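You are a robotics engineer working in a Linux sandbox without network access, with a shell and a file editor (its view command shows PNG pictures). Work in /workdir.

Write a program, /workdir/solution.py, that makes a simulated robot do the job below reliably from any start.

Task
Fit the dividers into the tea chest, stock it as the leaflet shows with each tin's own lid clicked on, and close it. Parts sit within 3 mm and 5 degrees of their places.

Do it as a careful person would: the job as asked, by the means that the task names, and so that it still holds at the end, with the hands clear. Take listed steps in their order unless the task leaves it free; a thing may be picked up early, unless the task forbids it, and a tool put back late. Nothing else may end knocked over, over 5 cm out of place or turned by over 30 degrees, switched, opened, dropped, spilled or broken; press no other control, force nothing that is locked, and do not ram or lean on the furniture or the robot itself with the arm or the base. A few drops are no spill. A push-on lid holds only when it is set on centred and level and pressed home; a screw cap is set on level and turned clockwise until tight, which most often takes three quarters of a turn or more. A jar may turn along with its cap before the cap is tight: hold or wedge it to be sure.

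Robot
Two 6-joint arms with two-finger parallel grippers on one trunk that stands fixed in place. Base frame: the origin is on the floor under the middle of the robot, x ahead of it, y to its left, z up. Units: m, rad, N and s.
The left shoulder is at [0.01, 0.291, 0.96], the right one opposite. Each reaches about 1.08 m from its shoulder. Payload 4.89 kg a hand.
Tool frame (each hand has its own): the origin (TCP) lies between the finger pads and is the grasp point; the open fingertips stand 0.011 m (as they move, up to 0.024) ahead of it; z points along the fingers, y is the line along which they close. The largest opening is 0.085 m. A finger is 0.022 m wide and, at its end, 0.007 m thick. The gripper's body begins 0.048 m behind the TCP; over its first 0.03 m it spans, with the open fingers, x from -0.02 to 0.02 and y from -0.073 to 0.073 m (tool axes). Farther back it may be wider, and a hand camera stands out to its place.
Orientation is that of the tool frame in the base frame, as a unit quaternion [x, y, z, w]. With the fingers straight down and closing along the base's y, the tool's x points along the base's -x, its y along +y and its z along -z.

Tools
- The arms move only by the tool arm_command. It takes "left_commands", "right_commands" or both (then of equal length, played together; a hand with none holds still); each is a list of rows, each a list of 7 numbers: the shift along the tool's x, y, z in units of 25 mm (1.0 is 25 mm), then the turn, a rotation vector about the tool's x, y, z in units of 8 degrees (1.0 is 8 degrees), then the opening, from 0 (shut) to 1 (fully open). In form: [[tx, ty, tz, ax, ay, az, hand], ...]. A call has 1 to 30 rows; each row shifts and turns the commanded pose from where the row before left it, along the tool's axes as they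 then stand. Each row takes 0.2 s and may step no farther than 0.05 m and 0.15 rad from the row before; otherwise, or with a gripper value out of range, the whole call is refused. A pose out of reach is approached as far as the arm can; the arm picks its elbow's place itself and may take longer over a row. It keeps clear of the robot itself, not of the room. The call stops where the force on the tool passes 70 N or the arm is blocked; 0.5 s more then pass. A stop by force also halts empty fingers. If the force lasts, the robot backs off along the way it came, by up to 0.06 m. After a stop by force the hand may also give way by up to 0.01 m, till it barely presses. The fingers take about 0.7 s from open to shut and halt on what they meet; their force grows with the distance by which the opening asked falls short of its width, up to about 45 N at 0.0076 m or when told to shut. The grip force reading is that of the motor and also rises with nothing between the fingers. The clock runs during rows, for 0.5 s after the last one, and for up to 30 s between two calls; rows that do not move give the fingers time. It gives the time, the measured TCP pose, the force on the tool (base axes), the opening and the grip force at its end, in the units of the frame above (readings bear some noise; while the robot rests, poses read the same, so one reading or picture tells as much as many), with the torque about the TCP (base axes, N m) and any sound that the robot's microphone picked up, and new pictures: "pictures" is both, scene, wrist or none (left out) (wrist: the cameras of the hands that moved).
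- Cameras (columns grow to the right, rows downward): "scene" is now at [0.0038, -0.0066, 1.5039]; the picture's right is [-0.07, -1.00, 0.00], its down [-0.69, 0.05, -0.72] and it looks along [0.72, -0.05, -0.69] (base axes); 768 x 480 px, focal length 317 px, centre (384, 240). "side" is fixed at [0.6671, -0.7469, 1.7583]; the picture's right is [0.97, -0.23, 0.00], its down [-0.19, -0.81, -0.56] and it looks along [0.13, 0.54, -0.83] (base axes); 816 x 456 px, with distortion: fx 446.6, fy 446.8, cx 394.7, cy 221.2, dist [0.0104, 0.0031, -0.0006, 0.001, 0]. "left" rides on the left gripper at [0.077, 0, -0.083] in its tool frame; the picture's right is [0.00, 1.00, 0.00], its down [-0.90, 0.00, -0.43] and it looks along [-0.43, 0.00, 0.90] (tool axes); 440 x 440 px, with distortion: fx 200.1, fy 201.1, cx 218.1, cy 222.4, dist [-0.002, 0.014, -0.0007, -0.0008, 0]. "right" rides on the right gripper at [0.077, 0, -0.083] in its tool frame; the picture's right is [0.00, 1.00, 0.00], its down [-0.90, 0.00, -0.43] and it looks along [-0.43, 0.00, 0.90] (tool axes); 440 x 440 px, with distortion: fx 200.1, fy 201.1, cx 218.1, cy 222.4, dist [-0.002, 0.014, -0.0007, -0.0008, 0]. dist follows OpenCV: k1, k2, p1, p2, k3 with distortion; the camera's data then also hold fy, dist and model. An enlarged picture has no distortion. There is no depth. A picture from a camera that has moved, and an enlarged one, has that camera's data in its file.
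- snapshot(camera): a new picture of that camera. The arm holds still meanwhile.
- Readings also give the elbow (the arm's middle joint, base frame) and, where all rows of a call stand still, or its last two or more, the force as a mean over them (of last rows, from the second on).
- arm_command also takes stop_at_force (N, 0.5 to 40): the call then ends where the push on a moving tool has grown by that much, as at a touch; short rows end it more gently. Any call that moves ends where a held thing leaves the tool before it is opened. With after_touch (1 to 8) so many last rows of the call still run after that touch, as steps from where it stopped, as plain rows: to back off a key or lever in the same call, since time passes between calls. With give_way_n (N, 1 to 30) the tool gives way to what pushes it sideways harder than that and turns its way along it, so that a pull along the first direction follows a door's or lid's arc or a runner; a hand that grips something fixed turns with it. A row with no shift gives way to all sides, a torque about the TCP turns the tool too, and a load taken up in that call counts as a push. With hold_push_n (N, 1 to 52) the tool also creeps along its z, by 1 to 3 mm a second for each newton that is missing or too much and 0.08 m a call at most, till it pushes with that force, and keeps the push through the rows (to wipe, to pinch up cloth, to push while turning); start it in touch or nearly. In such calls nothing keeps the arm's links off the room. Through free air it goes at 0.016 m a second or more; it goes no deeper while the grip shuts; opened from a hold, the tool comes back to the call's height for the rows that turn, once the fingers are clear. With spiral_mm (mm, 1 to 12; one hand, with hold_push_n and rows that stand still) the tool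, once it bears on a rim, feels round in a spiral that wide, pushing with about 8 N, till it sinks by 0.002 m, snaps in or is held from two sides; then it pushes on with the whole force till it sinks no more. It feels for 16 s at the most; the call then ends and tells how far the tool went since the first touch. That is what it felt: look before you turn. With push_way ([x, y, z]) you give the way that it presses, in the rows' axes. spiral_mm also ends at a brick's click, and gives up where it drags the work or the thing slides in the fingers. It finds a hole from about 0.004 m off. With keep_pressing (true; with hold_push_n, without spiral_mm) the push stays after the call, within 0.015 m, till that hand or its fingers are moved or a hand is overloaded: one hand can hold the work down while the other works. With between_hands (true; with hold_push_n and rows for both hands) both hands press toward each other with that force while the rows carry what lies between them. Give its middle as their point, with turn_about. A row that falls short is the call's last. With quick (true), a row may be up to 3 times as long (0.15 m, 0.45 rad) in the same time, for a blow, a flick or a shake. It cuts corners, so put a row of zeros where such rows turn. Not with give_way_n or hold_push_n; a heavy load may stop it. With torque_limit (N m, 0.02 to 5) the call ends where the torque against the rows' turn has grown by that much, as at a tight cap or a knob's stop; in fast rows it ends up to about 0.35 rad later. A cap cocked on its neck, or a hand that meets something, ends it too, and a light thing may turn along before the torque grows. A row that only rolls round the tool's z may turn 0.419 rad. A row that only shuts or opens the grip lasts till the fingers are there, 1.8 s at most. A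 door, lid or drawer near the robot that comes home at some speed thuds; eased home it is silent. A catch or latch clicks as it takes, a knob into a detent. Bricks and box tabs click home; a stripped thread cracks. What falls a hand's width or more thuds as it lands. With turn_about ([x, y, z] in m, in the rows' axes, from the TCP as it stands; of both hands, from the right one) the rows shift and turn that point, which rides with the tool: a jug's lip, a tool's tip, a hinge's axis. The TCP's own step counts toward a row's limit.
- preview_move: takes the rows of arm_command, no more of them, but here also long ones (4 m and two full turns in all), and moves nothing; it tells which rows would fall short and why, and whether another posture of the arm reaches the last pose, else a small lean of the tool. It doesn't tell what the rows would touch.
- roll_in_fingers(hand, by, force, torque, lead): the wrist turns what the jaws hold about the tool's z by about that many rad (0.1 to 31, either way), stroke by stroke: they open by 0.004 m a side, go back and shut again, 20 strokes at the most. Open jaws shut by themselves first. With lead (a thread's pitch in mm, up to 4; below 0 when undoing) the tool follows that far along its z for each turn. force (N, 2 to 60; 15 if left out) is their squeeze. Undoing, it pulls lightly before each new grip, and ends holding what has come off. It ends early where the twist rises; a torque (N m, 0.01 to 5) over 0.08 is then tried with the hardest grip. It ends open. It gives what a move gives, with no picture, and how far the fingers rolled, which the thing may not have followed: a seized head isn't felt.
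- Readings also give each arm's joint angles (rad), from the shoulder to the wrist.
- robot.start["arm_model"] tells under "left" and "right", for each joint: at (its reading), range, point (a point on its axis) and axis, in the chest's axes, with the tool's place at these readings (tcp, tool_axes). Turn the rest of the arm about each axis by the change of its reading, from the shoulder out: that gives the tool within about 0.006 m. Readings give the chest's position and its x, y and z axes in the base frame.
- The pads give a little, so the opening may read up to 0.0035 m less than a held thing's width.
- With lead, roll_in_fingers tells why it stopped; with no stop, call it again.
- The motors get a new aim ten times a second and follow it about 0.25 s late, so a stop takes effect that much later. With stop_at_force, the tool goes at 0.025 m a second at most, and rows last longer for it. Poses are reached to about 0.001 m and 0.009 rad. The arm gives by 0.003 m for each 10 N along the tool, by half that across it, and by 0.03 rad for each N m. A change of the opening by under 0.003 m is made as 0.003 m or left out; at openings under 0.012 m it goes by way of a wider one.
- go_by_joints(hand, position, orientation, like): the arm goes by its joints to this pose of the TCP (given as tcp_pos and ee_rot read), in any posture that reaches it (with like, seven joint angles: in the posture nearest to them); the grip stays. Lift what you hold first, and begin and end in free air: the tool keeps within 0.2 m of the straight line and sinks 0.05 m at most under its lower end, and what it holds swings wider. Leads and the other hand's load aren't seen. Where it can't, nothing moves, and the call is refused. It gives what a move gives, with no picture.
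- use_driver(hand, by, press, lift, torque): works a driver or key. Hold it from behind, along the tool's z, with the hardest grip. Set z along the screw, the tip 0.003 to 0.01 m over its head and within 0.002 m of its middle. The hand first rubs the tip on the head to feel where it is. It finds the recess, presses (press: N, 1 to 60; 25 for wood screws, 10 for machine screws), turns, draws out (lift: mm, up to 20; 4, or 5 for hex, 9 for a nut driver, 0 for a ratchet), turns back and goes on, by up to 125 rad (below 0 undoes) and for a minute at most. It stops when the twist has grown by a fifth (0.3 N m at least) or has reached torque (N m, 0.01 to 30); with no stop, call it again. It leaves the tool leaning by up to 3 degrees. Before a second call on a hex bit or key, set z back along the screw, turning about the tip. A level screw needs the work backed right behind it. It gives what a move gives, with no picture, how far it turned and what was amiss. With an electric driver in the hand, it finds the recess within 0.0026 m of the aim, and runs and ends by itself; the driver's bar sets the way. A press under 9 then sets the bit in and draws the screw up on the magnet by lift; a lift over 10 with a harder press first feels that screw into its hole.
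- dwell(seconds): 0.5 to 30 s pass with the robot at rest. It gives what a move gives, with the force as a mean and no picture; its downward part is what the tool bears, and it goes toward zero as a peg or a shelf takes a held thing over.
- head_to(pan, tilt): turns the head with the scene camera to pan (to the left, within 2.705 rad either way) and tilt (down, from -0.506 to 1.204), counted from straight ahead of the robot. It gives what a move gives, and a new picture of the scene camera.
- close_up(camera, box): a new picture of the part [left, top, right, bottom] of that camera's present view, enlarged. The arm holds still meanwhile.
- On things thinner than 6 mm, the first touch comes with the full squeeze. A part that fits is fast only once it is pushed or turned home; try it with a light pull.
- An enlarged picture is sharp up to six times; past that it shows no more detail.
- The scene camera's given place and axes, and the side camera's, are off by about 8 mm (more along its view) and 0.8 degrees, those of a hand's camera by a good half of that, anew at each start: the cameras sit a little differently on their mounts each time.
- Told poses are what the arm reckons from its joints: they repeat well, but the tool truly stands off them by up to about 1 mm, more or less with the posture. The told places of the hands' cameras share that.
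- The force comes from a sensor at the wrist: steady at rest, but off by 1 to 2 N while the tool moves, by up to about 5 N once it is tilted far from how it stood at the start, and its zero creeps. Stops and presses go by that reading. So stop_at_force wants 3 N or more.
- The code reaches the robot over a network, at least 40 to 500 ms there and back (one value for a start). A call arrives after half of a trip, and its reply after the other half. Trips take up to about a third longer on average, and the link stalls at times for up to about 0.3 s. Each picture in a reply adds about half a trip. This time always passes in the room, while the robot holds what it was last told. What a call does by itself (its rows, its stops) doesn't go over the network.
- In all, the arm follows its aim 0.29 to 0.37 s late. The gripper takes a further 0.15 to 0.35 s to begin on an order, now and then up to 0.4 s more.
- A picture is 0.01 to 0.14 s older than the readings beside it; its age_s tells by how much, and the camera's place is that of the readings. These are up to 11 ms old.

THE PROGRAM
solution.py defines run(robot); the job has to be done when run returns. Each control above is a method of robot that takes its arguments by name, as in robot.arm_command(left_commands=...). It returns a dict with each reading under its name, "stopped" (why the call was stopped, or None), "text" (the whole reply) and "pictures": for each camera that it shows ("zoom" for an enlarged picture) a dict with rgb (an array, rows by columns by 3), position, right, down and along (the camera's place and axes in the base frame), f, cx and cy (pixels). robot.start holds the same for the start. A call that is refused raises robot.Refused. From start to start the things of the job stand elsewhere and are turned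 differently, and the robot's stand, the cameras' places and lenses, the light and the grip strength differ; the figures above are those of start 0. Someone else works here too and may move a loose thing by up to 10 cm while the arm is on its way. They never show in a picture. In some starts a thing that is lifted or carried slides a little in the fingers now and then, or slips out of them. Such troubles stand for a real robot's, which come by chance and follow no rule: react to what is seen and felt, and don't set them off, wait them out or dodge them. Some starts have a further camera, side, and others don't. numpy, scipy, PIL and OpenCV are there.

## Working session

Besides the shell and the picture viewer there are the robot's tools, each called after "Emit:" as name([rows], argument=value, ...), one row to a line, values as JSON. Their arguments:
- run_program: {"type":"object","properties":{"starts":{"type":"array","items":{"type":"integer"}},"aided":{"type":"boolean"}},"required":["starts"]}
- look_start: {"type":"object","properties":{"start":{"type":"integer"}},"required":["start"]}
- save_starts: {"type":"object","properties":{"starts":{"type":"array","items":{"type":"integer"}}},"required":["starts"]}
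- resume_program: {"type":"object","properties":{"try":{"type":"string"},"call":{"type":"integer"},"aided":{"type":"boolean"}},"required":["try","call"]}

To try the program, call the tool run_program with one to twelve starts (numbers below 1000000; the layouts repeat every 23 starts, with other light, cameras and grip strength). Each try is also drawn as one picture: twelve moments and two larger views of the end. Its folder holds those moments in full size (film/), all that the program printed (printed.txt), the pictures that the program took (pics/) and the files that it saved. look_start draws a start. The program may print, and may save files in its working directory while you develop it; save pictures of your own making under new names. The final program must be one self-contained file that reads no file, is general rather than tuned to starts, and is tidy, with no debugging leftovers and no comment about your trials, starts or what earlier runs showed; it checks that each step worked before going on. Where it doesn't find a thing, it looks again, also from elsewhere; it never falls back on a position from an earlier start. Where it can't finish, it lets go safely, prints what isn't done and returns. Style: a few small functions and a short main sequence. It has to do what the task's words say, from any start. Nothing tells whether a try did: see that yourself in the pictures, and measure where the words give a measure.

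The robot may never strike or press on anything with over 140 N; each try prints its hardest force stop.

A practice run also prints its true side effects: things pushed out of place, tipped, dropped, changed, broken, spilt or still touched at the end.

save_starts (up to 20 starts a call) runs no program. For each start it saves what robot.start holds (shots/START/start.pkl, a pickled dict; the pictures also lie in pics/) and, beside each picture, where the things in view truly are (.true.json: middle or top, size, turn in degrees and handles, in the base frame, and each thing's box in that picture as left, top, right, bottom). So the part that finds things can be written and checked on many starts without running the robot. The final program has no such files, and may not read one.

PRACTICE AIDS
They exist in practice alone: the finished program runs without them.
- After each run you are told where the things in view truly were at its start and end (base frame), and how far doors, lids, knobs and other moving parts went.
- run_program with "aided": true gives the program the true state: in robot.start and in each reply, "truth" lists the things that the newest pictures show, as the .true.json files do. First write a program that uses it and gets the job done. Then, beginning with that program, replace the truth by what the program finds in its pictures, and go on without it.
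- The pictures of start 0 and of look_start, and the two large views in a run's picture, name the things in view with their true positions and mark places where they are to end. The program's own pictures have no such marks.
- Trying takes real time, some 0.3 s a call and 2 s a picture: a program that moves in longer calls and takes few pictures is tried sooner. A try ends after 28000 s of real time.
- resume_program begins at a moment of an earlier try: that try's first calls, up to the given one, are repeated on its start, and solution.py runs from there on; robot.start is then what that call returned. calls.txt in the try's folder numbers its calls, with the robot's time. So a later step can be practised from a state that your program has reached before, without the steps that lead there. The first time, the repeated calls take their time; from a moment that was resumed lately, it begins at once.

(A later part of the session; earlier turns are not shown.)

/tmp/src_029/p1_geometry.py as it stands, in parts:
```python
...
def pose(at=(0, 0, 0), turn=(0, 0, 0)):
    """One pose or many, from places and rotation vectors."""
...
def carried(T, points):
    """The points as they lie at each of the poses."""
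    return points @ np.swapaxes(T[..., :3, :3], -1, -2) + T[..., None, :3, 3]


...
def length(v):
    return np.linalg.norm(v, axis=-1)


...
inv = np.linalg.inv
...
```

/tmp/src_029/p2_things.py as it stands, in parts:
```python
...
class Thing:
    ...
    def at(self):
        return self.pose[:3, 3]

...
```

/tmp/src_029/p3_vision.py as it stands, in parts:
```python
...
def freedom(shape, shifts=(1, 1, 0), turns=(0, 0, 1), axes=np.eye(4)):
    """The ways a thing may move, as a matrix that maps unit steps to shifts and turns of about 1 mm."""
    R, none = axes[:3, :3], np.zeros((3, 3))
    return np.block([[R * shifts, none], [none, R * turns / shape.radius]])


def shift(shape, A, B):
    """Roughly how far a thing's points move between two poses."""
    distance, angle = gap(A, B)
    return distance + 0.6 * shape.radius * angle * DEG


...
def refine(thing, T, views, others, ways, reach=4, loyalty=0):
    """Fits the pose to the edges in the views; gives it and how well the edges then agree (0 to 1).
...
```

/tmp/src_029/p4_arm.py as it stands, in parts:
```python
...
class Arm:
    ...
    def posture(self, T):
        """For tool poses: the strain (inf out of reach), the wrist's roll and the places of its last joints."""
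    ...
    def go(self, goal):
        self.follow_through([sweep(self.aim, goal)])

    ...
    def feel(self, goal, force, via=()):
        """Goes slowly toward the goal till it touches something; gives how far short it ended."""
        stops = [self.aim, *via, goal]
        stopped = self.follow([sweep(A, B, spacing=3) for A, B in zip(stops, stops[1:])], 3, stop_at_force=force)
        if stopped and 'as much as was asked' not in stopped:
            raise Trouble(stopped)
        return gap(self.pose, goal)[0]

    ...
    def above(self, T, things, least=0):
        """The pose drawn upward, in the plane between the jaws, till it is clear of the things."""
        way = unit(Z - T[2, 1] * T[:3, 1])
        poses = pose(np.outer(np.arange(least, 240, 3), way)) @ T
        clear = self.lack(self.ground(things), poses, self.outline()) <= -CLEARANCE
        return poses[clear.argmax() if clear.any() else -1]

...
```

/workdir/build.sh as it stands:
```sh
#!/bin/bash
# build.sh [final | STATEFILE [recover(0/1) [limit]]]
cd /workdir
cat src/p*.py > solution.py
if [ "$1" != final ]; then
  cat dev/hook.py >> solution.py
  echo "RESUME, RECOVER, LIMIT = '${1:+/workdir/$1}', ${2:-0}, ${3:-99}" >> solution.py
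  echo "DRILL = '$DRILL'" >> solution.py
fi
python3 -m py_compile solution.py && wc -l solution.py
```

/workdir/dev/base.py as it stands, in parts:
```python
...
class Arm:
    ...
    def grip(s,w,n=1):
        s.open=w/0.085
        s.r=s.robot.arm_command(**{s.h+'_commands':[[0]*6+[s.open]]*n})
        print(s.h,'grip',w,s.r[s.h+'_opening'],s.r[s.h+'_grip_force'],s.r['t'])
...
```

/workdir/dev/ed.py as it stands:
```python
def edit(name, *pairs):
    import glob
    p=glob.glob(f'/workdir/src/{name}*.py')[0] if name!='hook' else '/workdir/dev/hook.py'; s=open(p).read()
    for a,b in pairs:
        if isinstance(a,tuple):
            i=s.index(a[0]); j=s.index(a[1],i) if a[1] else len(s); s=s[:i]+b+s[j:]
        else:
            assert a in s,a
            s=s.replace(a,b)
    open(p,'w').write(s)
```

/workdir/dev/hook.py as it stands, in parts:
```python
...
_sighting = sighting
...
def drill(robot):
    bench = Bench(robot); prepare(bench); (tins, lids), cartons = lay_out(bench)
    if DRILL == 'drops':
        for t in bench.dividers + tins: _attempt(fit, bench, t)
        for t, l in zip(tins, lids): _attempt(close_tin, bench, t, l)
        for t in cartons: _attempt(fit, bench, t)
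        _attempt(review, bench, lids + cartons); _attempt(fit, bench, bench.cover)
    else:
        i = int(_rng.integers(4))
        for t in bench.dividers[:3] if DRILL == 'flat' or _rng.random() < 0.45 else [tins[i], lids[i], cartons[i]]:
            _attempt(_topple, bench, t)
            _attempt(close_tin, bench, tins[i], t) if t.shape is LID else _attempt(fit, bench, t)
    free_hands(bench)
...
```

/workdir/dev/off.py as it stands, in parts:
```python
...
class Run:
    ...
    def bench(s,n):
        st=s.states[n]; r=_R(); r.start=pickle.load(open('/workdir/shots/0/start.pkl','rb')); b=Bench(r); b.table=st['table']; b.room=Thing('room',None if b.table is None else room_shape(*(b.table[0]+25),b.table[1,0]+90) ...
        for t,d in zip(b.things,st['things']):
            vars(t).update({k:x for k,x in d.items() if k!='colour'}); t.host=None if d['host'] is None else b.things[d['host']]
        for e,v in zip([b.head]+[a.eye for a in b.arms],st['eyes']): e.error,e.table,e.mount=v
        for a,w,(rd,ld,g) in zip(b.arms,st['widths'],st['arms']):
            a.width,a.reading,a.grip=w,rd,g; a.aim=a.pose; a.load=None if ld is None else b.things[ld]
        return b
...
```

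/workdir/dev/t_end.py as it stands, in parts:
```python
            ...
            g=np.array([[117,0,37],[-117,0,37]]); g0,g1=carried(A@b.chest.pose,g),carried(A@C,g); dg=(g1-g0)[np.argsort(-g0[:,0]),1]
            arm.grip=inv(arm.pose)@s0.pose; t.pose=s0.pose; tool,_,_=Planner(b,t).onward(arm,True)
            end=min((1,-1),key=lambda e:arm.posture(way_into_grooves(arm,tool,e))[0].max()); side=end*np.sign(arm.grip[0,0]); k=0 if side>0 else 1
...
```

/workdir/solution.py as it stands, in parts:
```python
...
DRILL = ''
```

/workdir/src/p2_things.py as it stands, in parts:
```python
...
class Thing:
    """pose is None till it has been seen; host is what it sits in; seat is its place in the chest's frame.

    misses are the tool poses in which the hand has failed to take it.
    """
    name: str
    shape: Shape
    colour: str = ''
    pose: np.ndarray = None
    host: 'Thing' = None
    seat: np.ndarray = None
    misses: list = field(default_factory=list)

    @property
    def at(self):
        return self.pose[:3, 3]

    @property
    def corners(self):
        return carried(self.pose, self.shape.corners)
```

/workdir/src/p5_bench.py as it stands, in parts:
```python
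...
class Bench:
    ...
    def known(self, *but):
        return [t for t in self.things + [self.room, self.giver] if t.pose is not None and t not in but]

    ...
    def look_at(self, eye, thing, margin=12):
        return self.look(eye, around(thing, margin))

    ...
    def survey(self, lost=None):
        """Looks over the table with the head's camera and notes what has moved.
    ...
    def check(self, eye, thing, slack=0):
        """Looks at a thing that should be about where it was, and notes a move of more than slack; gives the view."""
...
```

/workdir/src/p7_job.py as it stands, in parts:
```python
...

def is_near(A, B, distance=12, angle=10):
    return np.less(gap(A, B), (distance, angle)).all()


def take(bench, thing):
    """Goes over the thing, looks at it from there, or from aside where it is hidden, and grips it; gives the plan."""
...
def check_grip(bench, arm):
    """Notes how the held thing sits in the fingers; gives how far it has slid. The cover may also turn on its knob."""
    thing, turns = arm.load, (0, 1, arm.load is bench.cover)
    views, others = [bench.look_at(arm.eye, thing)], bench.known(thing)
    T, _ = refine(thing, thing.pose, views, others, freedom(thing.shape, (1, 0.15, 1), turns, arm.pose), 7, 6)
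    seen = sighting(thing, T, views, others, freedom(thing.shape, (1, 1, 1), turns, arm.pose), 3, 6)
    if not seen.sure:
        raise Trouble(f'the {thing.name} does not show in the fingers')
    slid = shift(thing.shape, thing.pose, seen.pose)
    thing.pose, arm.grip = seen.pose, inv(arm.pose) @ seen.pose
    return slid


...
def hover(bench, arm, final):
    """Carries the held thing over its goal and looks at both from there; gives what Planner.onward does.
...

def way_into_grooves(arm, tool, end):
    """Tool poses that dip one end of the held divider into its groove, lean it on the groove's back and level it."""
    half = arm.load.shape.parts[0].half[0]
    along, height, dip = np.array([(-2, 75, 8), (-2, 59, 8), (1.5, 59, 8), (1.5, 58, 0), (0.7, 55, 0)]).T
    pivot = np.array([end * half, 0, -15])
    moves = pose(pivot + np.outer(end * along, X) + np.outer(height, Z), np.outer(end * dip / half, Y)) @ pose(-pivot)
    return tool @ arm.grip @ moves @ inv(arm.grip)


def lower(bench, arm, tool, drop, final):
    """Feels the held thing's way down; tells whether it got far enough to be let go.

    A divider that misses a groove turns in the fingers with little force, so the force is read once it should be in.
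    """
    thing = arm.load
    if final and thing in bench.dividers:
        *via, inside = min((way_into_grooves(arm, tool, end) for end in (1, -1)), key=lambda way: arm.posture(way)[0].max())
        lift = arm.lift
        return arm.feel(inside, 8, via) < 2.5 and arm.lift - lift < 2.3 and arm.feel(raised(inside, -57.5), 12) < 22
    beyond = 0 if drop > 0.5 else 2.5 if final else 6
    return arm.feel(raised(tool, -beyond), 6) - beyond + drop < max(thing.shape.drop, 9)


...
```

```bash
cd /workdir; sed -i 's/arm.grip=inv(arm.pose)@s0.pose;/arm.jaws=t.shape.jaws[0]; arm.grip=inv(arm.pose)@s0.pose;/' dev/t_end.py
(python3 dev/t_end.py 0 > /tmp/e0.txt & python3 dev/t_end.py 1 > /tmp/e1.txt; wait); cat /tmp/e0.txt /tmp/e1.txt | sed -E 's/^(.*) div \+x.*(DIP.*)$/\2  \1/' | sort -k2,2 -k4,4n
```

```text
DIP +x div +0.18 net -0.18 grip x -0  start124 OK l yaw  -91
DIP +x div +0.31 net -0.60 grip x 0  start123 OK l yaw  -93
DIP -x div -2.23 net -2.16 grip x -1  _start97 !! l yaw   88
DIP -x div -1.94 net -1.79 grip x -0  _start97 OK l yaw   88
DIP -x div -1.48 net -1.37 grip x 0  start151 OK l yaw   87
DIP -x div -1.22 net -1.50 grip x -0  start133 OK l yaw  -86
DIP -x div -1.20 net -1.90 grip x -0  _start90 OK l yaw  -98
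DIP -x div -1.13 net -1.05 grip x -0  start118 OK l yaw   82
DIP -x div -1.10 net -0.94 grip x -1  start105 !! l yaw   86
DIP -x div -1.03 net -1.09 grip x -1  start117 OK l yaw  -42
DIP -x div -1.02 net -1.89 grip x -0  _start93 OK l yaw   77
DIP -x div -1.00 net -1.07 grip x -0  _start92 OK l yaw  -10
DIP -x div -0.96 net -0.02 grip x -0  start125 OK l yaw   76
DIP -x div -0.95 net -0.75 grip x 1  start105 OK l yaw   86
DIP -x div -0.90 net -0.63 grip x -1  start154 OK l yaw   82
DIP -x div -0.88 net -0.68 grip x -2  start121 OK l yaw  -33
DIP -x div -0.75 net -1.63 grip x 0  _start96 OK l yaw  -98
DIP -x div -0.70 net -0.73 grip x 1  _start94 OK l yaw  -42
DIP -x div -0.67 net -0.63 grip x -1  start116 OK l yaw   78
DIP -x div -0.53 net -0.64 grip x 0  _start99 OK l yaw   10
DIP -x div -0.38 net -0.03 grip x -1  start131 OK l yaw   82
DIP -x div -0.27 net -1.05 grip x -0  _start89 OK l yaw   89
DIP -x div -0.24 net -1.02 grip x -1  start114 OK l yaw    1
DIP -x div -0.20 net -0.21 grip x -0  start122 OK l yaw   10
DIP -x div -0.03 net +0.96 grip x 1  start135 !! l yaw   89
DIP -x div +0.06 net +1.57 grip x 1  start149 OK l yaw -152
DIP -x div +0.14 net +0.88 grip x 1  start135 OK l yaw   89
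DIP -x div +0.21 net -0.44 grip x 0  start100 OK l yaw  -92
DIP -x div +0.33 net +0.44 grip x -0  start127 OK l yaw    1
DIP -x div +0.35 net +0.06 grip x -0  start100 !! l yaw  -92
DIP -x div +0.35 net +0.86 grip x 3  start120 OK l yaw  -91
DIP -x div +0.44 net +1.43 grip x -1  start135 !! l yaw   89
DIP -x div +0.55 net +0.67 grip x -0  _start98 OK l yaw  -32
DIP -x div +0.55 net +0.78 grip x -1  start115 OK l yaw  -10
DIP -x div +0.56 net +1.46 grip x 1  start135 !! l yaw   89
DIP -x div +0.59 net +0.37 grip x -0  start134 OK l yaw   18
DIP -x div +0.65 net +1.58 grip x 1  start135 OK l yaw   89
DIP -x div +0.65 net +1.74 grip x 1  start135 !! l yaw   89
DIP -x div +0.73 net +0.77 grip x 1  start132 OK l yaw  -93
DIP -x div +0.77 net -0.26 grip x -0  start130 OK l yaw   39
DIP -x div +0.84 net +1.02 grip x 0  start119 OK l yaw   82
DIP -x div +0.98 net -0.00 grip x -1  start135 OK l yaw  -91
DIP -x div +1.04 net +0.84 grip x -1  start113 OK l yaw  -97
DIP -x div +1.16 net +1.39 grip x 1  start126 OK l yaw -152
DIP -x div +1.40 net +1.53 grip x -15  _start95 OK r yaw   84
DIP -x div +1.60 net +1.50 grip x -0  _start91 OK l yaw    2
DIP -x div +1.99 net +2.65 grip x 0  start136 !! l yaw  -97
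DIP -x div +2.10 net +3.01 grip x -0  start136 OK l yaw  -97
DIP -x div +2.28 net +3.13 grip x -0  start128 OK l yaw   87
DIP -x div +2.68 net +3.00 grip x -0  start129 OK l yaw   94
DIP -x div +2.82 net +2.57 grip x -0  start137 OK l yaw    2
```

```bash
cd /workdir; python3 - <<'E'
exec(open('/workdir/dev/ed.py').read())
edit('p7',('''def way_into_grooves(arm, tool, end):
    """Tool poses that dip one end of the held divider into its groove, lean it on the groove's back and level it."""
''','''def way_into_grooves(arm, tool, end, aside):
    """Tool poses that dip one end of the held divider into its groove, lean it on the groove's back and level it.

    That end is aimed so far aside; the other one stays where it is.
    """
'''),
('''    moves = pose(pivot + np.outer(end * along, X) + np.outer(height, Z), np.outer(end * dip / half, Y)) @ pose(-pivot)
    return tool @ arm.grip @ moves @ inv(arm.grip)
''','''    shifts = np.outer(end * along, X) + aside * Y + np.outer(height, Z)
    turns = end * (np.outer(dip, Y) + aside / 2 * Z) / half
    return tool @ arm.grip @ pose(pivot + shifts, turns) @ pose(-pivot) @ inv(arm.grip)
'''),
('''        *via, inside = min((way_into_grooves(arm, tool, end) for end in (1, -1)), key=lambda way: arm.posture(way)[0].max())
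''','''        aside, thing.tries = GROPING[thing.tries % len(GROPING)], thing.tries + 1
        *via, inside = min((way_into_grooves(arm, tool, end, aside) for end in (1, -1)),
                           key=lambda way: arm.posture(way)[0].max())
'''),
('''def is_near(A''','''GROPING = (0, 0, 1.5, -1.5, 0.8, -0.8, 2.3, -2.3)       # how far aside a divider's end is aimed, try by try


def is_near(A'''))
edit('p2',('''    misses are the tool poses in which the hand has failed to take it.
''','''    misses are the tool poses in which the hand has failed to take it; tries counts how often it was put to its grooves.
'''),('''    misses: list = field(default_factory=list)
''','''    misses: list = field(default_factory=list)
    tries: int = 0
'''))
s=open('dev/hook.py').read()
s=s.replace("""    if DRILL == 'drops':
        for t in bench.dividers + tins""","""    if DRILL == 'groove':
        t = bench.dividers[0]; bench.survey(); arm = take(bench, t).arm
        for end, aside in [(1, 0), (1, 1), (1, -1), (1, 2), (1, -2), (1, 3), (1, -3), (-1, 0), (-1, 1), (-1, -1), (-1, 2), (-1, -2)]:
            tool, drop, final = hover(bench, arm, True)
            if not final: tool, drop, final = hover(bench, arm, True)
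            v = bench.look_at(arm.eye, t); s1 = _sighting(t, t.pose, [v], bench.known(t), freedom(t.shape, (0, 1, 0), (0, 0, 1), arm.pose), 0)
            d = carried(inv(t.pose) @ s1.pose, np.array([[117 * end, 0, -15], [-117 * end, 0, -15]]))[:, 1]
            *via, inside = way_into_grooves(arm, tool, end, aside); lift = arm.lift; c0 = bench.chest.at.copy()
            short = arm.feel(inside, 8, via); up = arm.lift - lift
            arm.go(arm.above(arm.pose, bench.known())); bench.check(arm.eye, bench.chest)
            print('side %+d aside %+d: %s short %.1f lift %.1f shoved %.1f | yawfit dipped %+.2f other %+.2f' % (end * np.sign(arm.grip[0, 0]), aside, 'in  ' if short < 2.5 and up < 2.3 else 'MISS', short, up, length(bench.chest.at - c0), *d))
    elif DRILL == 'drops':
        for t in bench.dividers + tins""")
open('dev/hook.py','w').write(s)
E
DRILL=groove ./build.sh; git diff --stat 2>/dev/null
```

```text
2072 solution.py
```

Emit:
run_program(starts=[128,137,97,151])

```text
start 128: the program ran to its end; ended at 360 s after 210 calls; force stops 0; side effects: none; picture: runs/035_start128/film.png
truly, at the start (base frame, m): tea chest middle [0.801, 0.043, 0.777], turned -93.0 degrees; long divider middle [0.758, 0.38, 0.768], turned -94.0 degrees; short divider middle [0.656, 0.387, 0.768], turned -94.0 degrees; short divider middle [0.69, 0.384, 0.768], turned -94.0 degrees; short divider middle [0.724, 0.382, 0.768], turned -94.0 degrees; red tea tin middle [0.976, -0.168, 0.768], turned 57.0 degrees; green tea tin middle [0.733, -0.137, 0.768], turned -129.0 degrees; blue tea tin middle [0.635, -0.137, 0.768], turned -20.0 degrees; yellow tea tin middle [0.872, -0.234, 0.768], turned 61.0 degrees; teal tea bag carton middle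 [0.659, 0.159, 0.77], turned -62.0 degrees; white tea bag carton middle [0.663, -0.048, 0.77], turned 162.0 degrees; purple tea bag carton middle [0.962, -0.273, 0.77], turned -59.0 degrees; orange tea bag carton middle [0.655, -0.304, 0.77], turned -82.0 degrees; tea chest lid middle [0.894, 0.331, 0.757], turned -90.0 degrees; red tin lid middle [0.989, -0.457, 0.745], turned -33.0 degrees; green tin lid middle [0.873, -0.151, 0.745], turned -128.0 degrees
truly, at the end (base frame, m): tea chest middle [0.877, 0.085, 0.777], turned -94.0 degrees; long divider middle [0.984, 0.501, 0.762], turned -48.0 degrees; short divider middle [0.656, 0.387, 0.768], turned -94.0 degrees; short divider middle [0.69, 0.384, 0.768], turned -94.0 degrees; short divider middle [0.724, 0.382, 0.768], turned -94.0 degrees; red tea tin middle [0.976, -0.168, 0.768], turned 57.0 degrees; green tea tin middle [0.733, -0.137, 0.768], turned -129.0 degrees; blue tea tin middle [0.635, -0.137, 0.768], turned -20.0 degrees; yellow tea tin middle [0.872, -0.234, 0.768], turned 61.0 degrees; teal tea bag carton middle [0.659, 0.159, 0.77], turned -62.0 degrees; white tea bag carton middle [0.663, -0.048, 0.77], turned 162.0 degrees; purple tea bag carton middle [0.962, -0.273, 0.77], turned -59.0 degrees; orange tea bag carton middle [0.655, -0.304, 0.77], turned -82.0 degrees; tea chest lid middle [0.896, 0.338, 0.757], turned -91.0 degrees; red tin lid middle [0.989, -0.457, 0.745], turned -33.0 degrees; green tin lid middle [0.873, -0.151, 0.745], turned -128.0 degrees
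side -1 aside +0: in   short 0.1 lift 0.2 shoved 1.0 | yawfit dipped +1.38 other -0.60
side -1 aside +1: in   short 0.3 lift 0.4 shoved 0.5 | yawfit dipped +1.35 other -0.30
side -1 aside -1: in   short 0.6 lift 0.3 shoved 0.7 | yawfit dipped +0.97 other -0.26
side -1 aside +2: MISS short 9.8 lift 2.1 shoved 4.0 | yawfit dipped +1.37 other -0.36
side -1 aside -2: in   short 0.8 lift 0.2 shoved 2.2 | yawfit dipped +1.20 other -0.45
side -1 aside +3: MISS short 0.6 lift 2.8 shoved 3.2 | yawfit dipped +1.10 other -0.10
side -1 aside -3: in   short 1.1 lift 0.5 shoved 0.3 | yawfit dipped +1.44 other -0.70
side +1 aside +0: in   short 0.5 lift 0.9 shoved 0.3 | yawfit dipped -0.46 other +1.09
side +1 aside +1: in   short 0.6 lift 0.6 shoved 0.1 | yawfit dipped -0.50 other +1.89
side +1 aside -1: in   short 1.1 lift 1.5 shoved 0.6 | yawfit dipped -0.70 other +0.68
side +1 aside +2: in   short 0.8 lift 1.8 shoved 0.6 | yawfit dipped +0.08 other +1.00
side +1 aside -2: in   short 1.4 lift 1.7 shoved 0.3 | yawfit dipped -1.17 other +0.56

start 137: the program ran to its end; ended at 396 s after 199 calls; force stops 0; side effects: none; picture: runs/035_start137/film.png
truly, at the start (base frame, m): tea chest middle [0.819, 0.072, 0.777], turned -179.0 degrees; long divider middle [0.725, 0.339, 0.768], turned -102.0 degrees; short divider middle [0.626, 0.361, 0.768], turned -102.0 degrees; short divider middle [0.659, 0.354, 0.768], turned -102.0 degrees; short divider middle [0.692, 0.346, 0.768], turned -102.0 degrees; red tea tin middle [0.642, -0.004, 0.768], turned 70.0 degrees; green tea tin middle [0.932, -0.043, 0.768], turned 100.0 degrees; blue tea tin middle [0.722, -0.149, 0.768], turned 74.0 degrees; yellow tea tin middle [1.08, -0.239, 0.768], turned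 1.0 degrees; teal tea bag carton middle [0.643, -0.115, 0.77], turned 26.0 degrees; white tea bag carton middle [0.813, -0.304, 0.77], turned -167.0 degrees; purple tea bag carton middle [0.618, -0.405, 0.77], turned 87.0 degrees; orange tea bag carton middle [0.652, -0.287, 0.77], turned 143.0 degrees; tea chest lid middle [0.914, 0.435, 0.757], turned 74.0 degrees; red tin lid middle [0.811, -0.204, 0.745], turned 81.0 degrees; green tin lid middle [0.818, 0.215, 0.745], turned -109.0 degrees
truly, at the end (base frame, m): tea chest middle [0.829, 0.073, 0.777], turned -178.0 degrees; long divider middle [0.926, 0.233, 0.762], turned 150.0 degrees; short divider middle [0.625, 0.361, 0.768], turned -102.0 degrees; short divider middle [0.658, 0.354, 0.768], turned -102.0 degrees; short divider middle [0.692, 0.347, 0.768], turned -102.0 degrees; red tea tin middle [0.642, -0.004, 0.768], turned 70.0 degrees; green tea tin middle [0.932, -0.043, 0.768], turned 100.0 degrees; blue tea tin middle [0.722, -0.149, 0.768], turned 74.0 degrees; yellow tea tin middle [1.08, -0.239, 0.768], turned 1.0 degrees; teal tea bag carton middle [0.643, -0.115, 0.77], turned 26.0 degrees; white tea bag carton middle [0.813, -0.304, 0.77], turned -167.0 degrees; purple tea bag carton middle [0.618, -0.405, 0.77], turned 87.0 degrees; orange tea bag carton middle [0.652, -0.287, 0.77], turned 143.0 degrees; tea chest lid middle [0.914, 0.435, 0.757], turned 74.0 degrees; red tin lid middle [0.811, -0.204, 0.745], turned 81.0 degrees; green tin lid middle [0.818, 0.215, 0.745], turned -109.0 degrees
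side -1 aside +0: in   short 0.6 lift 0.4 shoved 1.5 | yawfit dipped +1.42 other -0.63
side -1 aside +1: in   short 1.2 lift 1.0 shoved 1.3 | yawfit dipped +1.45 other -0.38
side -1 aside -1: in   short 1.9 lift 0.1 shoved 1.6 | yawfit dipped +1.68 other -0.13
side -1 aside +2: MISS short 9.6 lift 2.2 shoved 3.8 | yawfit dipped +1.36 other -0.18
side -1 aside -2: in   short 0.7 lift 0.1 shoved 1.4 | yawfit dipped +0.95 other -0.38
side -1 aside +3: MISS short 2.8 lift 6.4 shoved 3.5 | yawfit dipped +2.04 other -0.59
side -1 aside -3: in   short 0.7 lift 1.6 shoved 0.0 | yawfit dipped +1.52 other -0.36
side +1 aside +0: in   short 0.5 lift 0.3 shoved 0.1 | yawfit dipped -0.42 other +1.56
side +1 aside +1: in   short 0.6 lift 0.6 shoved 0.4 | yawfit dipped -0.69 other +1.55
side +1 aside -1: MISS short 0.7 lift 2.3 shoved 1.3 | yawfit dipped -0.37 other +1.42
side +1 aside +2: in   short 1.1 lift 1.9 shoved 0.5 | yawfit dipped -0.59 other +1.66
side +1 aside -2: in   short 0.3 lift 1.7 shoved 1.4 | yawfit dipped -0.49 other +1.63

start 97: the program ran to its end; ended at 247 s after 143 calls; force stops 0; side effects: none; picture: runs/035_start97/film.png
truly, at the start (base frame, m): tea chest middle [0.803, 0.196, 0.777], turned -91.0 degrees; long divider middle [0.739, 0.469, 0.768], turned -101.0 degrees; short divider middle [0.638, 0.488, 0.768], turned -101.0 degrees; short divider middle [0.672, 0.482, 0.768], turned -101.0 degrees; short divider middle [0.705, 0.475, 0.768], turned -101.0 degrees; red tea tin middle [0.654, 0.293, 0.768], turned 131.0 degrees; green tea tin middle [0.786, 0.015, 0.768], turned -126.0 degrees; blue tea tin middle [0.77, -0.304, 0.768], turned -65.0 degrees; yellow tea tin middle [0.659, -0.287, 0.768], turned -106.0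 degrees; teal tea bag carton middle [0.921, 0.091, 0.77], turned 25.0 degrees; white tea bag carton middle [0.717, -0.091, 0.77], turned 179.0 degrees; purple tea bag carton middle [0.955, -0.196, 0.77], turned 121.0 degrees; orange tea bag carton middle [0.627, -0.13, 0.77], turned 144.0 degrees; tea chest lid middle [0.909, 0.486, 0.757], turned -100.0 degrees; red tin lid middle [0.991, -0.287, 0.745], turned -143.0 degrees; green tin lid middle [0.93, -0.005, 0.745], turned -104.0 degrees
truly, at the end (base frame, m): tea chest middle [0.804, 0.206, 0.777], turned -91.0 degrees; long divider middle [0.797, 0.158, 0.791], turned -99.0 degrees; short divider middle [0.638, 0.488, 0.768], turned -101.0 degrees; short divider middle [0.672, 0.482, 0.768], turned -101.0 degrees; short divider middle [0.705, 0.475, 0.768], turned -101.0 degrees; red tea tin middle [0.654, 0.293, 0.768], turned 131.0 degrees; green tea tin middle [0.786, 0.015, 0.768], turned -126.0 degrees; blue tea tin middle [0.77, -0.304, 0.768], turned -65.0 degrees; yellow tea tin middle [0.659, -0.287, 0.768], turned -106.0 degrees; teal tea bag carton middle [0.921, 0.091, 0.77], turned 25.0 degrees; white tea bag carton middle [0.717, -0.091, 0.77], turned 179.0 degrees; purple tea bag carton middle [0.955, -0.196, 0.77], turned 121.0 degrees; orange tea bag carton middle [0.627, -0.13, 0.77], turned 144.0 degrees; tea chest lid middle [0.909, 0.486, 0.757], turned -100.0 degrees; red tin lid middle [0.991, -0.287, 0.745], turned -143.0 degrees; green tin lid middle [0.93, -0.005, 0.745], turned -104.0 degrees
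side -1 aside +0: in   short 0.8 lift 0.2 shoved 0.6 | yawfit dipped -1.93 other -0.14
side -1 aside +1: in   short 0.9 lift 0.7 shoved 0.4 | yawfit dipped -1.77 other +0.41
side -1 aside -1: MISS short 5.0 lift 0.5 shoved 3.5 | yawfit dipped -1.86 other +0.30
side -1 aside +2: MISS short 1.8 lift 2.6 shoved 0.2 | yawfit dipped -1.15 other +0.41
side -1 aside -2: MISS short 3.2 lift 1.4 shoved 2.5 | yawfit dipped -1.42 other +0.36
side -1 aside +3: MISS short 2.2 lift 5.7 shoved 1.9 | yawfit dipped -1.25 other +0.42
side -1 aside -3: MISS short 2.4 lift 5.5 shoved 1.6 | yawfit dipped -1.16 other +0.33
side +1 aside +0: MISS short 1.0 lift 2.7 shoved 0.3 | yawfit dipped +0.51 other -1.53
side +1 aside +1: MISS short 0.8 lift 2.4 shoved 0.4 | yawfit dipped +0.38 other -1.10
side +1 aside -1: MISS short 0.9 lift 3.1 shoved 0.2 | yawfit dipped +0.28 other -1.13
side +1 aside +2: MISS short 6.6 lift 0.8 shoved 0.1 | yawfit dipped +0.71 other -1.12
<run_path>.Trouble: the long divider slipped out

start 151: the program ran to its end; ended at 308 s after 167 calls; force stops 0; side effects: none; picture: runs/035_start151/film.png
truly, at the start (base frame, m): tea chest middle [0.801, 0.043, 0.777], turned -93.0 degrees; long divider middle [0.758, 0.38, 0.768], turned -94.0 degrees; short divider middle [0.656, 0.387, 0.768], turned -94.0 degrees; short divider middle [0.69, 0.384, 0.768], turned -94.0 degrees; short divider middle [0.724, 0.382, 0.768], turned -94.0 degrees; red tea tin middle [0.976, -0.168, 0.768], turned 57.0 degrees; green tea tin middle [0.733, -0.137, 0.768], turned -129.0 degrees; blue tea tin middle [0.635, -0.137, 0.768], turned -20.0 degrees; yellow tea tin middle [0.872, -0.234, 0.768], turned 61.0 degrees; teal tea bag carton middle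 [0.659, 0.159, 0.77], turned -62.0 degrees; white tea bag carton middle [0.663, -0.048, 0.77], turned 162.0 degrees; purple tea bag carton middle [0.962, -0.273, 0.77], turned -59.0 degrees; orange tea bag carton middle [0.655, -0.304, 0.77], turned -82.0 degrees; tea chest lid middle [0.894, 0.331, 0.757], turned -90.0 degrees; red tin lid middle [0.989, -0.457, 0.745], turned -33.0 degrees; green tin lid middle [0.873, -0.151, 0.745], turned -128.0 degrees
truly, at the end (base frame, m): tea chest middle [0.803, 0.048, 0.777], turned -93.0 degrees; long divider middle [0.794, 0.496, 0.762], turned 180.0 degrees; short divider middle [0.657, 0.387, 0.768], turned -94.0 degrees; short divider middle [0.691, 0.384, 0.768], turned -94.0 degrees; short divider middle [0.725, 0.382, 0.768], turned -94.0 degrees; red tea tin middle [0.976, -0.168, 0.768], turned 57.0 degrees; green tea tin middle [0.733, -0.137, 0.768], turned -129.0 degrees; blue tea tin middle [0.635, -0.137, 0.768], turned -20.0 degrees; yellow tea tin middle [0.872, -0.234, 0.768], turned 61.0 degrees; teal tea bag carton middle [0.659, 0.159, 0.77], turned -62.0 degrees; white tea bag carton middle [0.663, -0.048, 0.77], turned 162.0 degrees; purple tea bag carton middle [0.962, -0.273, 0.77], turned -59.0 degrees; orange tea bag carton middle [0.655, -0.304, 0.77], turned -82.0 degrees; tea chest lid middle [0.894, 0.331, 0.757], turned -90.0 degrees; red tin lid middle [0.989, -0.457, 0.745], turned -33.0 degrees; green tin lid middle [0.873, -0.151, 0.745], turned -128.0 degrees
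side -1 aside +0: in   short 1.5 lift 0.0 shoved 0.6 | yawfit dipped -1.36 other +0.47
side -1 aside +1: in   short 1.1 lift 0.7 shoved 1.7 | yawfit dipped -1.64 other +0.46
side -1 aside -1: MISS short 9.3 lift 2.3 shoved 3.8 | yawfit dipped -1.29 other +0.53
side -1 aside +2: in   short 0.4 lift 0.1 shoved 2.5 | yawfit dipped -1.32 other +0.50
side -1 aside -2: in   short 1.0 lift 0.7 shoved 0.4 | yawfit dipped -1.82 other +0.51
side -1 aside +3: in   short 0.9 lift -0.1 shoved 0.3 | yawfit dipped -0.93 other +0.62
side -1 aside -3: in   short 0.4 lift -0.1 shoved 0.2 | yawfit dipped -1.16 other +0.40
side +1 aside +0: in   short 1.1 lift -0.1 shoved 0.3 | yawfit dipped -0.10 other -1.47
side +1 aside +1: in   short 0.7 lift 0.5 shoved 1.0 | yawfit dipped +0.34 other -1.55
side +1 aside -1: in   short 1.1 lift 0.2 shoved 0.2 | yawfit dipped +0.36 other -1.36
side +1 aside +2: in   short 0.9 lift 0.8 shoved 1.6 | yawfit dipped +0.44 other -1.67
side +1 aside -2: in   short 1.6 lift 0.7 shoved 0.5 | yawfit dipped +0.47 other -0.80
```

```bash
cd /workdir; python3 - <<'E'
exec(open('/workdir/dev/ed.py').read())
edit('p7',('GROPING = (0, 0, 1.5, -1.5, 0.8, -0.8, 2.3, -2.3)       #','GROPING = (0, 0, 1.5, -1.5)     #'),
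('''    """Notes how the held thing sits in the fingers; gives how far it has slid. The cover may also turn on its knob."""
''','''    """Notes how the held thing sits in the fingers; gives how far it has slid. The cover may also turn on its knob.

    A divider's heading is taken as the camera sees it, so that the camera's error is the same for it and for the chest.
    """
'''),
('''    slid = shift(thing.shape, thing.pose, seen.pose)
    thing.pose, arm.grip = seen.pose, inv(arm.pose) @ seen.pose
''','''    slid, T = shift(thing.shape, thing.pose, seen.pose), seen.pose
    if thing in bench.dividers:
        T, _ = refine(thing, T, views, others, freedom(thing.shape, (0, 1, 0), (0, 0, 1), arm.pose), 0)
    thing.pose, arm.grip = T, inv(arm.pose) @ T
'''))
s=open('dev/hook.py').read()
s=s.replace("[(1, 0), (1, 1), (1, -1), (1, 2), (1, -2), (1, 3), (1, -3), (-1, 0), (-1, 1), (-1, -1), (-1, 2), (-1, -2)]","[(1, 0), (1, 1), (1, -1), (1, 0), (1, 1.5), (1, -1.5), (1, 0), (1, 2.2), (1, -2.2)]")
open('dev/hook.py','w').write(s)
E
grep -n "^def sighting" -A14 src/p3_vision.py; DRILL=groove ./build.sh
```

```text
366:def sighting(thing, T, views, others, ways, reach=4, loyalty=0):
367-    """Fits the pose to the views and rates the fit."""
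368-    T, edges = refine(thing, T, views, others, ways, reach, loyalty)
369-    score, area = colour_fit(thing, views, others, T)(T)
370-    return Sighting(T, score / max(area, 100), edges)
371-
372-
373-def mark_votes(thing, views, others):
374-    """For the thing's pose and its flips: whether the marks show where they then would be; 0 where out of sight."""
375-    on, beside, facing = thing.shape.marks
376-    votes = np.zeros(1 + len(thing.shape.flips))
377-    for i, T in enumerate([thing.pose] + [thing.pose @ flip for flip in thing.shape.flips]):
378-        for view in views:
379-            spots = carried(T, np.stack([on, beside]))
380-            pixels, slant = view.project(spots), unit(view.pose[:3, 3] - spots[0]) @ T[:3, :3] @ facing
2077 solution.py
```

Emit:
run_program(starts=[136,137,97,151])

```text
start 136: the program ran to its end; ended at 308 s after 160 calls; force stops 0; side effects: none; picture: runs/036_start136/film.png
truly, at the start (base frame, m): tea chest middle [0.833, 0.077, 0.777], turned -98.0 degrees; long divider middle [0.762, 0.453, 0.768], turned -59.0 degrees; short divider middle [0.674, 0.401, 0.768], turned -59.0 degrees; short divider middle [0.703, 0.418, 0.768], turned -59.0 degrees; short divider middle [0.732, 0.436, 0.768], turned -59.0 degrees; red tea tin middle [0.969, 0.119, 0.768], turned 96.0 degrees; green tea tin middle [0.789, -0.114, 0.768], turned 18.0 degrees; blue tea tin middle [0.675, -0.09, 0.768], turned 24.0 degrees; yellow tea tin middle [0.619, -0.188, 0.768], turned -106.0 degrees; teal tea bag carton middle [0.687, 0.216, 0.77], turned 88.0 degrees; white tea bag carton middle [0.628, -0.29, 0.77], turned -93.0 degrees; purple tea bag carton middle [0.771, -0.44, 0.77], turned 62.0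 degrees; orange tea bag carton middle [0.792, -0.237, 0.77], turned 12.0 degrees; tea chest lid middle [0.992, 0.432, 0.757], turned 108.0 degrees; red tin lid middle [0.706, -0.325, 0.745], turned 6.0 degrees; green tin lid middle [0.875, -0.16, 0.745], turned -72.0 degrees
truly, at the end (base frame, m): tea chest middle [0.831, 0.071, 0.777], turned -98.0 degrees; long divider middle [0.839, 0.343, 0.762], turned -106.0 degrees; short divider middle [0.674, 0.401, 0.768], turned -59.0 degrees; short divider middle [0.703, 0.418, 0.768], turned -59.0 degrees; short divider middle [0.732, 0.436, 0.768], turned -59.0 degrees; red tea tin middle [0.969, 0.119, 0.768], turned 96.0 degrees; green tea tin middle [0.789, -0.114, 0.768], turned 18.0 degrees; blue tea tin middle [0.675, -0.09, 0.768], turned 24.0 degrees; yellow tea tin middle [0.619, -0.188, 0.768], turned -106.0 degrees; teal tea bag carton middle [0.687, 0.216, 0.77], turned 88.0 degrees; white tea bag carton middle [0.628, -0.29, 0.77], turned -93.0 degrees; purple tea bag carton middle [0.771, -0.44, 0.77], turned 62.0 degrees; orange tea bag carton middle [0.792, -0.237, 0.77], turned 12.0 degrees; tea chest lid middle [0.992, 0.432, 0.757], turned 108.0 degrees; red tin lid middle [0.706, -0.325, 0.745], turned 6.0 degrees; green tin lid middle [0.875, -0.16, 0.745], turned -72.0 degrees
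side -1 aside +0: in   short 0.9 lift -0.1 shoved 0.6 | yawfit dipped +0.46 other +0.16
side -1 aside +1: in   short 1.0 lift 0.8 shoved 0.8 | yawfit dipped +0.10 other +0.09
side -1 aside -1: in   short 0.8 lift 0.9 shoved 1.0 | yawfit dipped +0.05 other +0.10
side -1 aside +0: in   short 1.0 lift 0.8 shoved 0.9 | yawfit dipped +0.52 other +0.11
side -1 aside +1: in   short 0.6 lift 0.6 shoved 0.8 | yawfit dipped +0.17 other -0.07
side -1 aside -1: in   short 1.1 lift 0.5 shoved 0.8 | yawfit dipped +0.05 other +0.00
side -1 aside +0: in   short 1.4 lift 0.4 shoved 1.0 | yawfit dipped +0.08 other -0.09
side -1 aside +2: in   short 0.8 lift 0.5 shoved 0.9 | yawfit dipped -0.13 other +0.01
side -1 aside -2: in   short 0.7 lift 0.5 shoved 1.2 | yawfit dipped -0.24 other +0.04

start 137: the program ran to its end; ended at 342 s after 163 calls; force stops 0; side effects: none; picture: runs/036_start137/film.png
truly, at the start (base frame, m): tea chest middle [0.819, 0.072, 0.777], turned -179.0 degrees; long divider middle [0.725, 0.339, 0.768], turned -102.0 degrees; short divider middle [0.626, 0.361, 0.768], turned -102.0 degrees; short divider middle [0.659, 0.354, 0.768], turned -102.0 degrees; short divider middle [0.692, 0.346, 0.768], turned -102.0 degrees; red tea tin middle [0.642, -0.004, 0.768], turned 70.0 degrees; green tea tin middle [0.932, -0.043, 0.768], turned 100.0 degrees; blue tea tin middle [0.722, -0.149, 0.768], turned 74.0 degrees; yellow tea tin middle [1.08, -0.239, 0.768], turned 1.0 degrees; teal tea bag carton middle [0.643, -0.115, 0.77], turned 26.0 degrees; white tea bag carton middle [0.813, -0.304, 0.77], turned -167.0 degrees; purple tea bag carton middle [0.618, -0.405, 0.77], turned 87.0 degrees; orange tea bag carton middle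 [0.652, -0.287, 0.77], turned 143.0 degrees; tea chest lid middle [0.914, 0.435, 0.757], turned 74.0 degrees; red tin lid middle [0.811, -0.204, 0.745], turned 81.0 degrees; green tin lid middle [0.818, 0.215, 0.745], turned -109.0 degrees
truly, at the end (base frame, m): tea chest middle [0.83, 0.072, 0.777], turned -179.0 degrees; long divider middle [0.92, 0.236, 0.762], turned 149.0 degrees; short divider middle [0.626, 0.361, 0.768], turned -102.0 degrees; short divider middle [0.659, 0.354, 0.768], turned -102.0 degrees; short divider middle [0.692, 0.346, 0.768], turned -102.0 degrees; red tea tin middle [0.642, -0.004, 0.768], turned 70.0 degrees; green tea tin middle [0.932, -0.043, 0.768], turned 100.0 degrees; blue tea tin middle [0.722, -0.149, 0.768], turned 74.0 degrees; yellow tea tin middle [1.08, -0.239, 0.768], turned 1.0 degrees; teal tea bag carton middle [0.643, -0.115, 0.77], turned 26.0 degrees; white tea bag carton middle [0.813, -0.304, 0.77], turned -167.0 degrees; purple tea bag carton middle [0.618, -0.405, 0.77], turned 87.0 degrees; orange tea bag carton middle [0.652, -0.287, 0.77], turned 143.0 degrees; tea chest lid middle [0.914, 0.435, 0.757], turned 74.0 degrees; red tin lid middle [0.811, -0.204, 0.745], turned 81.0 degrees; green tin lid middle [0.818, 0.215, 0.745], turned -109.0 degrees
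side -1 aside +0: in   short 1.3 lift 0.5 shoved 1.8 | yawfit dipped -0.42 other -0.56
side -1 aside +1: in   short 1.5 lift 0.3 shoved 2.1 | yawfit dipped +0.09 other +0.03
side -1 aside -1: in   short 0.7 lift 0.3 shoved 1.2 | yawfit dipped -0.29 other -0.21
side -1 aside +0: in   short 0.8 lift 0.7 shoved 1.0 | yawfit dipped -0.02 other +0.04
side -1 aside +1: in   short 1.4 lift 0.6 shoved 1.5 | yawfit dipped +0.12 other +0.36
side -1 aside -1: MISS short 1.2 lift 2.3 shoved 1.8 | yawfit dipped +0.07 other -0.05
side -1 aside +0: in   short 1.3 lift 1.7 shoved 1.0 | yawfit dipped -0.15 other -0.15
side -1 aside +2: MISS short 0.5 lift 2.7 shoved 0.3 | yawfit dipped -0.06 other -0.19
side -1 aside -2: in   short 0.9 lift 0.9 shoved 0.3 | yawfit dipped +0.28 other -0.13

start 97: the program ran to its end; ended at 242 s after 136 calls; force stops 0; side effects: none; picture: runs/036_start97/film.png
truly, at the start (base frame, m): tea chest middle [0.803, 0.196, 0.777], turned -91.0 degrees; long divider middle [0.739, 0.469, 0.768], turned -101.0 degrees; short divider middle [0.638, 0.488, 0.768], turned -101.0 degrees; short divider middle [0.672, 0.482, 0.768], turned -101.0 degrees; short divider middle [0.705, 0.475, 0.768], turned -101.0 degrees; red tea tin middle [0.654, 0.293, 0.768], turned 131.0 degrees; green tea tin middle [0.786, 0.015, 0.768], turned -126.0 degrees; blue tea tin middle [0.77, -0.304, 0.768], turned -65.0 degrees; yellow tea tin middle [0.659, -0.287, 0.768], turned -106.0 degrees; teal tea bag carton middle [0.921, 0.091, 0.77], turned 25.0 degrees; white tea bag carton middle [0.717, -0.091, 0.77], turned 179.0 degrees; purple tea bag carton middle [0.955, -0.196, 0.77], turned 121.0 degrees; orange tea bag carton middle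 [0.627, -0.13, 0.77], turned 144.0 degrees; tea chest lid middle [0.909, 0.486, 0.757], turned -100.0 degrees; red tin lid middle [0.991, -0.287, 0.745], turned -143.0 degrees; green tin lid middle [0.93, -0.005, 0.745], turned -104.0 degrees
truly, at the end (base frame, m): tea chest middle [0.804, 0.205, 0.777], turned -91.0 degrees; long divider middle [0.816, -0.066, 0.762], turned -120.0 degrees; short divider middle [0.638, 0.488, 0.768], turned -101.0 degrees; short divider middle [0.672, 0.482, 0.768], turned -101.0 degrees; short divider middle [0.705, 0.475, 0.768], turned -101.0 degrees; red tea tin middle [0.654, 0.293, 0.768], turned 131.0 degrees; green tea tin middle [0.786, 0.015, 0.768], turned -126.0 degrees; blue tea tin middle [0.77, -0.304, 0.768], turned -65.0 degrees; yellow tea tin middle [0.659, -0.287, 0.768], turned -106.0 degrees; teal tea bag carton middle [0.921, 0.091, 0.77], turned 25.0 degrees; white tea bag carton middle [0.717, -0.091, 0.77], turned 179.0 degrees; purple tea bag carton middle [0.955, -0.196, 0.77], turned 121.0 degrees; orange tea bag carton middle [0.627, -0.13, 0.77], turned 144.0 degrees; tea chest lid middle [0.909, 0.486, 0.757], turned -100.0 degrees; red tin lid middle [0.991, -0.287, 0.745], turned -143.0 degrees; green tin lid middle [0.93, -0.005, 0.745], turned -104.0 degrees
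side -1 aside +0: in   short 1.2 lift 0.3 shoved 1.1 | yawfit dipped +0.07 other -0.09
side -1 aside +1: in   short 1.7 lift 0.4 shoved 0.7 | yawfit dipped -0.02 other -0.01
side -1 aside -1: in   short 0.5 lift 0.6 shoved 1.0 | yawfit dipped +0.00 other -0.01
side -1 aside +0: in   short 0.3 lift 0.4 shoved 1.1 | yawfit dipped -0.02 other +0.01
side -1 aside +1: in   short 0.4 lift -0.1 shoved 1.1 | yawfit dipped -0.01 other +0.00
side -1 aside -1: in   short 0.9 lift 0.4 shoved 1.2 | yawfit dipped +0.09 other -0.01
side -1 aside +0: in   short 1.2 lift 0.9 shoved 1.0 | yawfit dipped -0.08 other +0.01
side -1 aside +2: in   short 1.7 lift 1.3 shoved 1.2 | yawfit dipped +0.05 other -0.01
side -1 aside -2: in   short 0.6 lift 0.8 shoved 1.2 | yawfit dipped +0.09 other -0.03

start 151: the program ran to its end; ended at 159 s after 57 calls; force stops 0; side effects: none; picture: runs/036_start151/film.png
truly, at the start (base frame, m): tea chest middle [0.801, 0.043, 0.777], turned -93.0 degrees; long divider middle [0.758, 0.38, 0.768], turned -94.0 degrees; short divider middle [0.656, 0.387, 0.768], turned -94.0 degrees; short divider middle [0.69, 0.384, 0.768], turned -94.0 degrees; short divider middle [0.724, 0.382, 0.768], turned -94.0 degrees; red tea tin middle [0.976, -0.168, 0.768], turned 57.0 degrees; green tea tin middle [0.733, -0.137, 0.768], turned -129.0 degrees; blue tea tin middle [0.635, -0.137, 0.768], turned -20.0 degrees; yellow tea tin middle [0.872, -0.234, 0.768], turned 61.0 degrees; teal tea bag carton middle [0.659, 0.159, 0.77], turned -62.0 degrees; white tea bag carton middle [0.663, -0.048, 0.77], turned 162.0 degrees; purple tea bag carton middle [0.962, -0.273, 0.77], turned -59.0 degrees; orange tea bag carton middle [0.655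, -0.304, 0.77], turned -82.0 degrees; tea chest lid middle [0.894, 0.331, 0.757], turned -90.0 degrees; red tin lid middle [0.989, -0.457, 0.745], turned -33.0 degrees; green tin lid middle [0.873, -0.151, 0.745], turned -128.0 degrees
truly, at the end (base frame, m): tea chest middle [0.801, 0.043, 0.777], turned -93.0 degrees; long divider middle [0.758, 0.379, 0.768], turned -94.0 degrees; short divider middle [0.656, 0.387, 0.768], turned -94.0 degrees; short divider middle [0.69, 0.384, 0.768], turned -94.0 degrees; short divider middle [0.724, 0.382, 0.768], turned -94.0 degrees; red tea tin middle [0.976, -0.168, 0.768], turned 57.0 degrees; green tea tin middle [0.733, -0.137, 0.768], turned -129.0 degrees; blue tea tin middle [0.635, -0.137, 0.768], turned -20.0 degrees; yellow tea tin middle [0.872, -0.234, 0.768], turned 61.0 degrees; teal tea bag carton middle [0.659, 0.159, 0.77], turned -62.0 degrees; white tea bag carton middle [0.663, -0.048, 0.77], turned 162.0 degrees; purple tea bag carton middle [0.962, -0.273, 0.77], turned -59.0 degrees; orange tea bag carton middle [0.655, -0.304, 0.77], turned -82.0 degrees; tea chest lid middle [0.894, 0.331, 0.757], turned -90.0 degrees; red tin lid middle [0.989, -0.457, 0.745], turned -33.0 degrees; green tin lid middle [0.873, -0.151, 0.745], turned -128.0 degrees
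<run_path>.Trouble: the long divider slipped out
```

```bash
cd /workdir; ./build.sh final; cp solution.py final_candidate_3.py; diff final_candidate_2.py solution.py; awk 'length>130' solution.py | wc -l; python3 -m pyflakes solution.py 2>/dev/null | head
```

```text
1895 solution.py
314c314
<     misses are the tool poses in which the hand has failed to take it.
---
>     misses are the tool poses in which the hand has failed to take it; tries counts how often it was put to its grooves.
322a323
>     tries: int = 0
1508a1510,1512
> GROPING = (0, 0, 1.5, -1.5)     # how far aside a divider's end is aimed, try by try
> 
> 
1559c1563,1566
<     """Notes how the held thing sits in the fingers; gives how far it has slid. The cover may also turn on its knob."""
---
>     """Notes how the held thing sits in the fingers; gives how far it has slid. The cover may also turn on its knob.
> 
>     A divider's heading is taken as the camera sees it, so that the camera's error is the same for it and for the chest.
>     """
1566,1567c1573,1576
<     slid = shift(thing.shape, thing.pose, seen.pose)
<     thing.pose, arm.grip = seen.pose, inv(arm.pose) @ seen.pose
---
>     slid, T = shift(thing.shape, thing.pose, seen.pose), seen.pose
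>     if thing in bench.dividers:
>         T, _ = refine(thing, T, views, others, freedom(thing.shape, (0, 1, 0), (0, 0, 1), arm.pose), 0)
>     thing.pose, arm.grip = T, inv(arm.pose) @ T
1612,1613c1621,1625
< def way_into_grooves(arm, tool, end):
<     """Tool poses that dip one end of the held divider into its groove, lean it on the groove's back and level it."""
---
> def way_into_grooves(arm, tool, end, aside):
>     """Tool poses that dip one end of the held divider into its groove, lean it on the groove's back and level it.
> 
>     That end is aimed so far aside; the other one stays where it is.
>     """
1617,1618c1629,1631
<     moves = pose(pivot + np.outer(end * along, X) + np.outer(height, Z), np.outer(end * dip / half, Y)) @ pose(-pivot)
<     return tool @ arm.grip @ moves @ inv(arm.grip)
---
>     shifts = np.outer(end * along, X) + aside * Y + np.outer(height, Z)
>     turns = end * (np.outer(dip, Y) + aside / 2 * Z) / half
>     return tool @ arm.grip @ pose(pivot + shifts, turns) @ pose(-pivot) @ inv(arm.grip)
1628c1641,1643
<         *via, inside = min((way_into_grooves(arm, tool, end) for end in (1, -1)), key=lambda way: arm.posture(way)[0].max())
---
>         aside, thing.tries = GROPING[thing.tries % len(GROPING)], thing.tries + 1
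>         *via, inside = min((way_into_grooves(arm, tool, end, aside) for end in (1, -1)),
>                            key=lambda way: arm.posture(way)[0].max())
0
```

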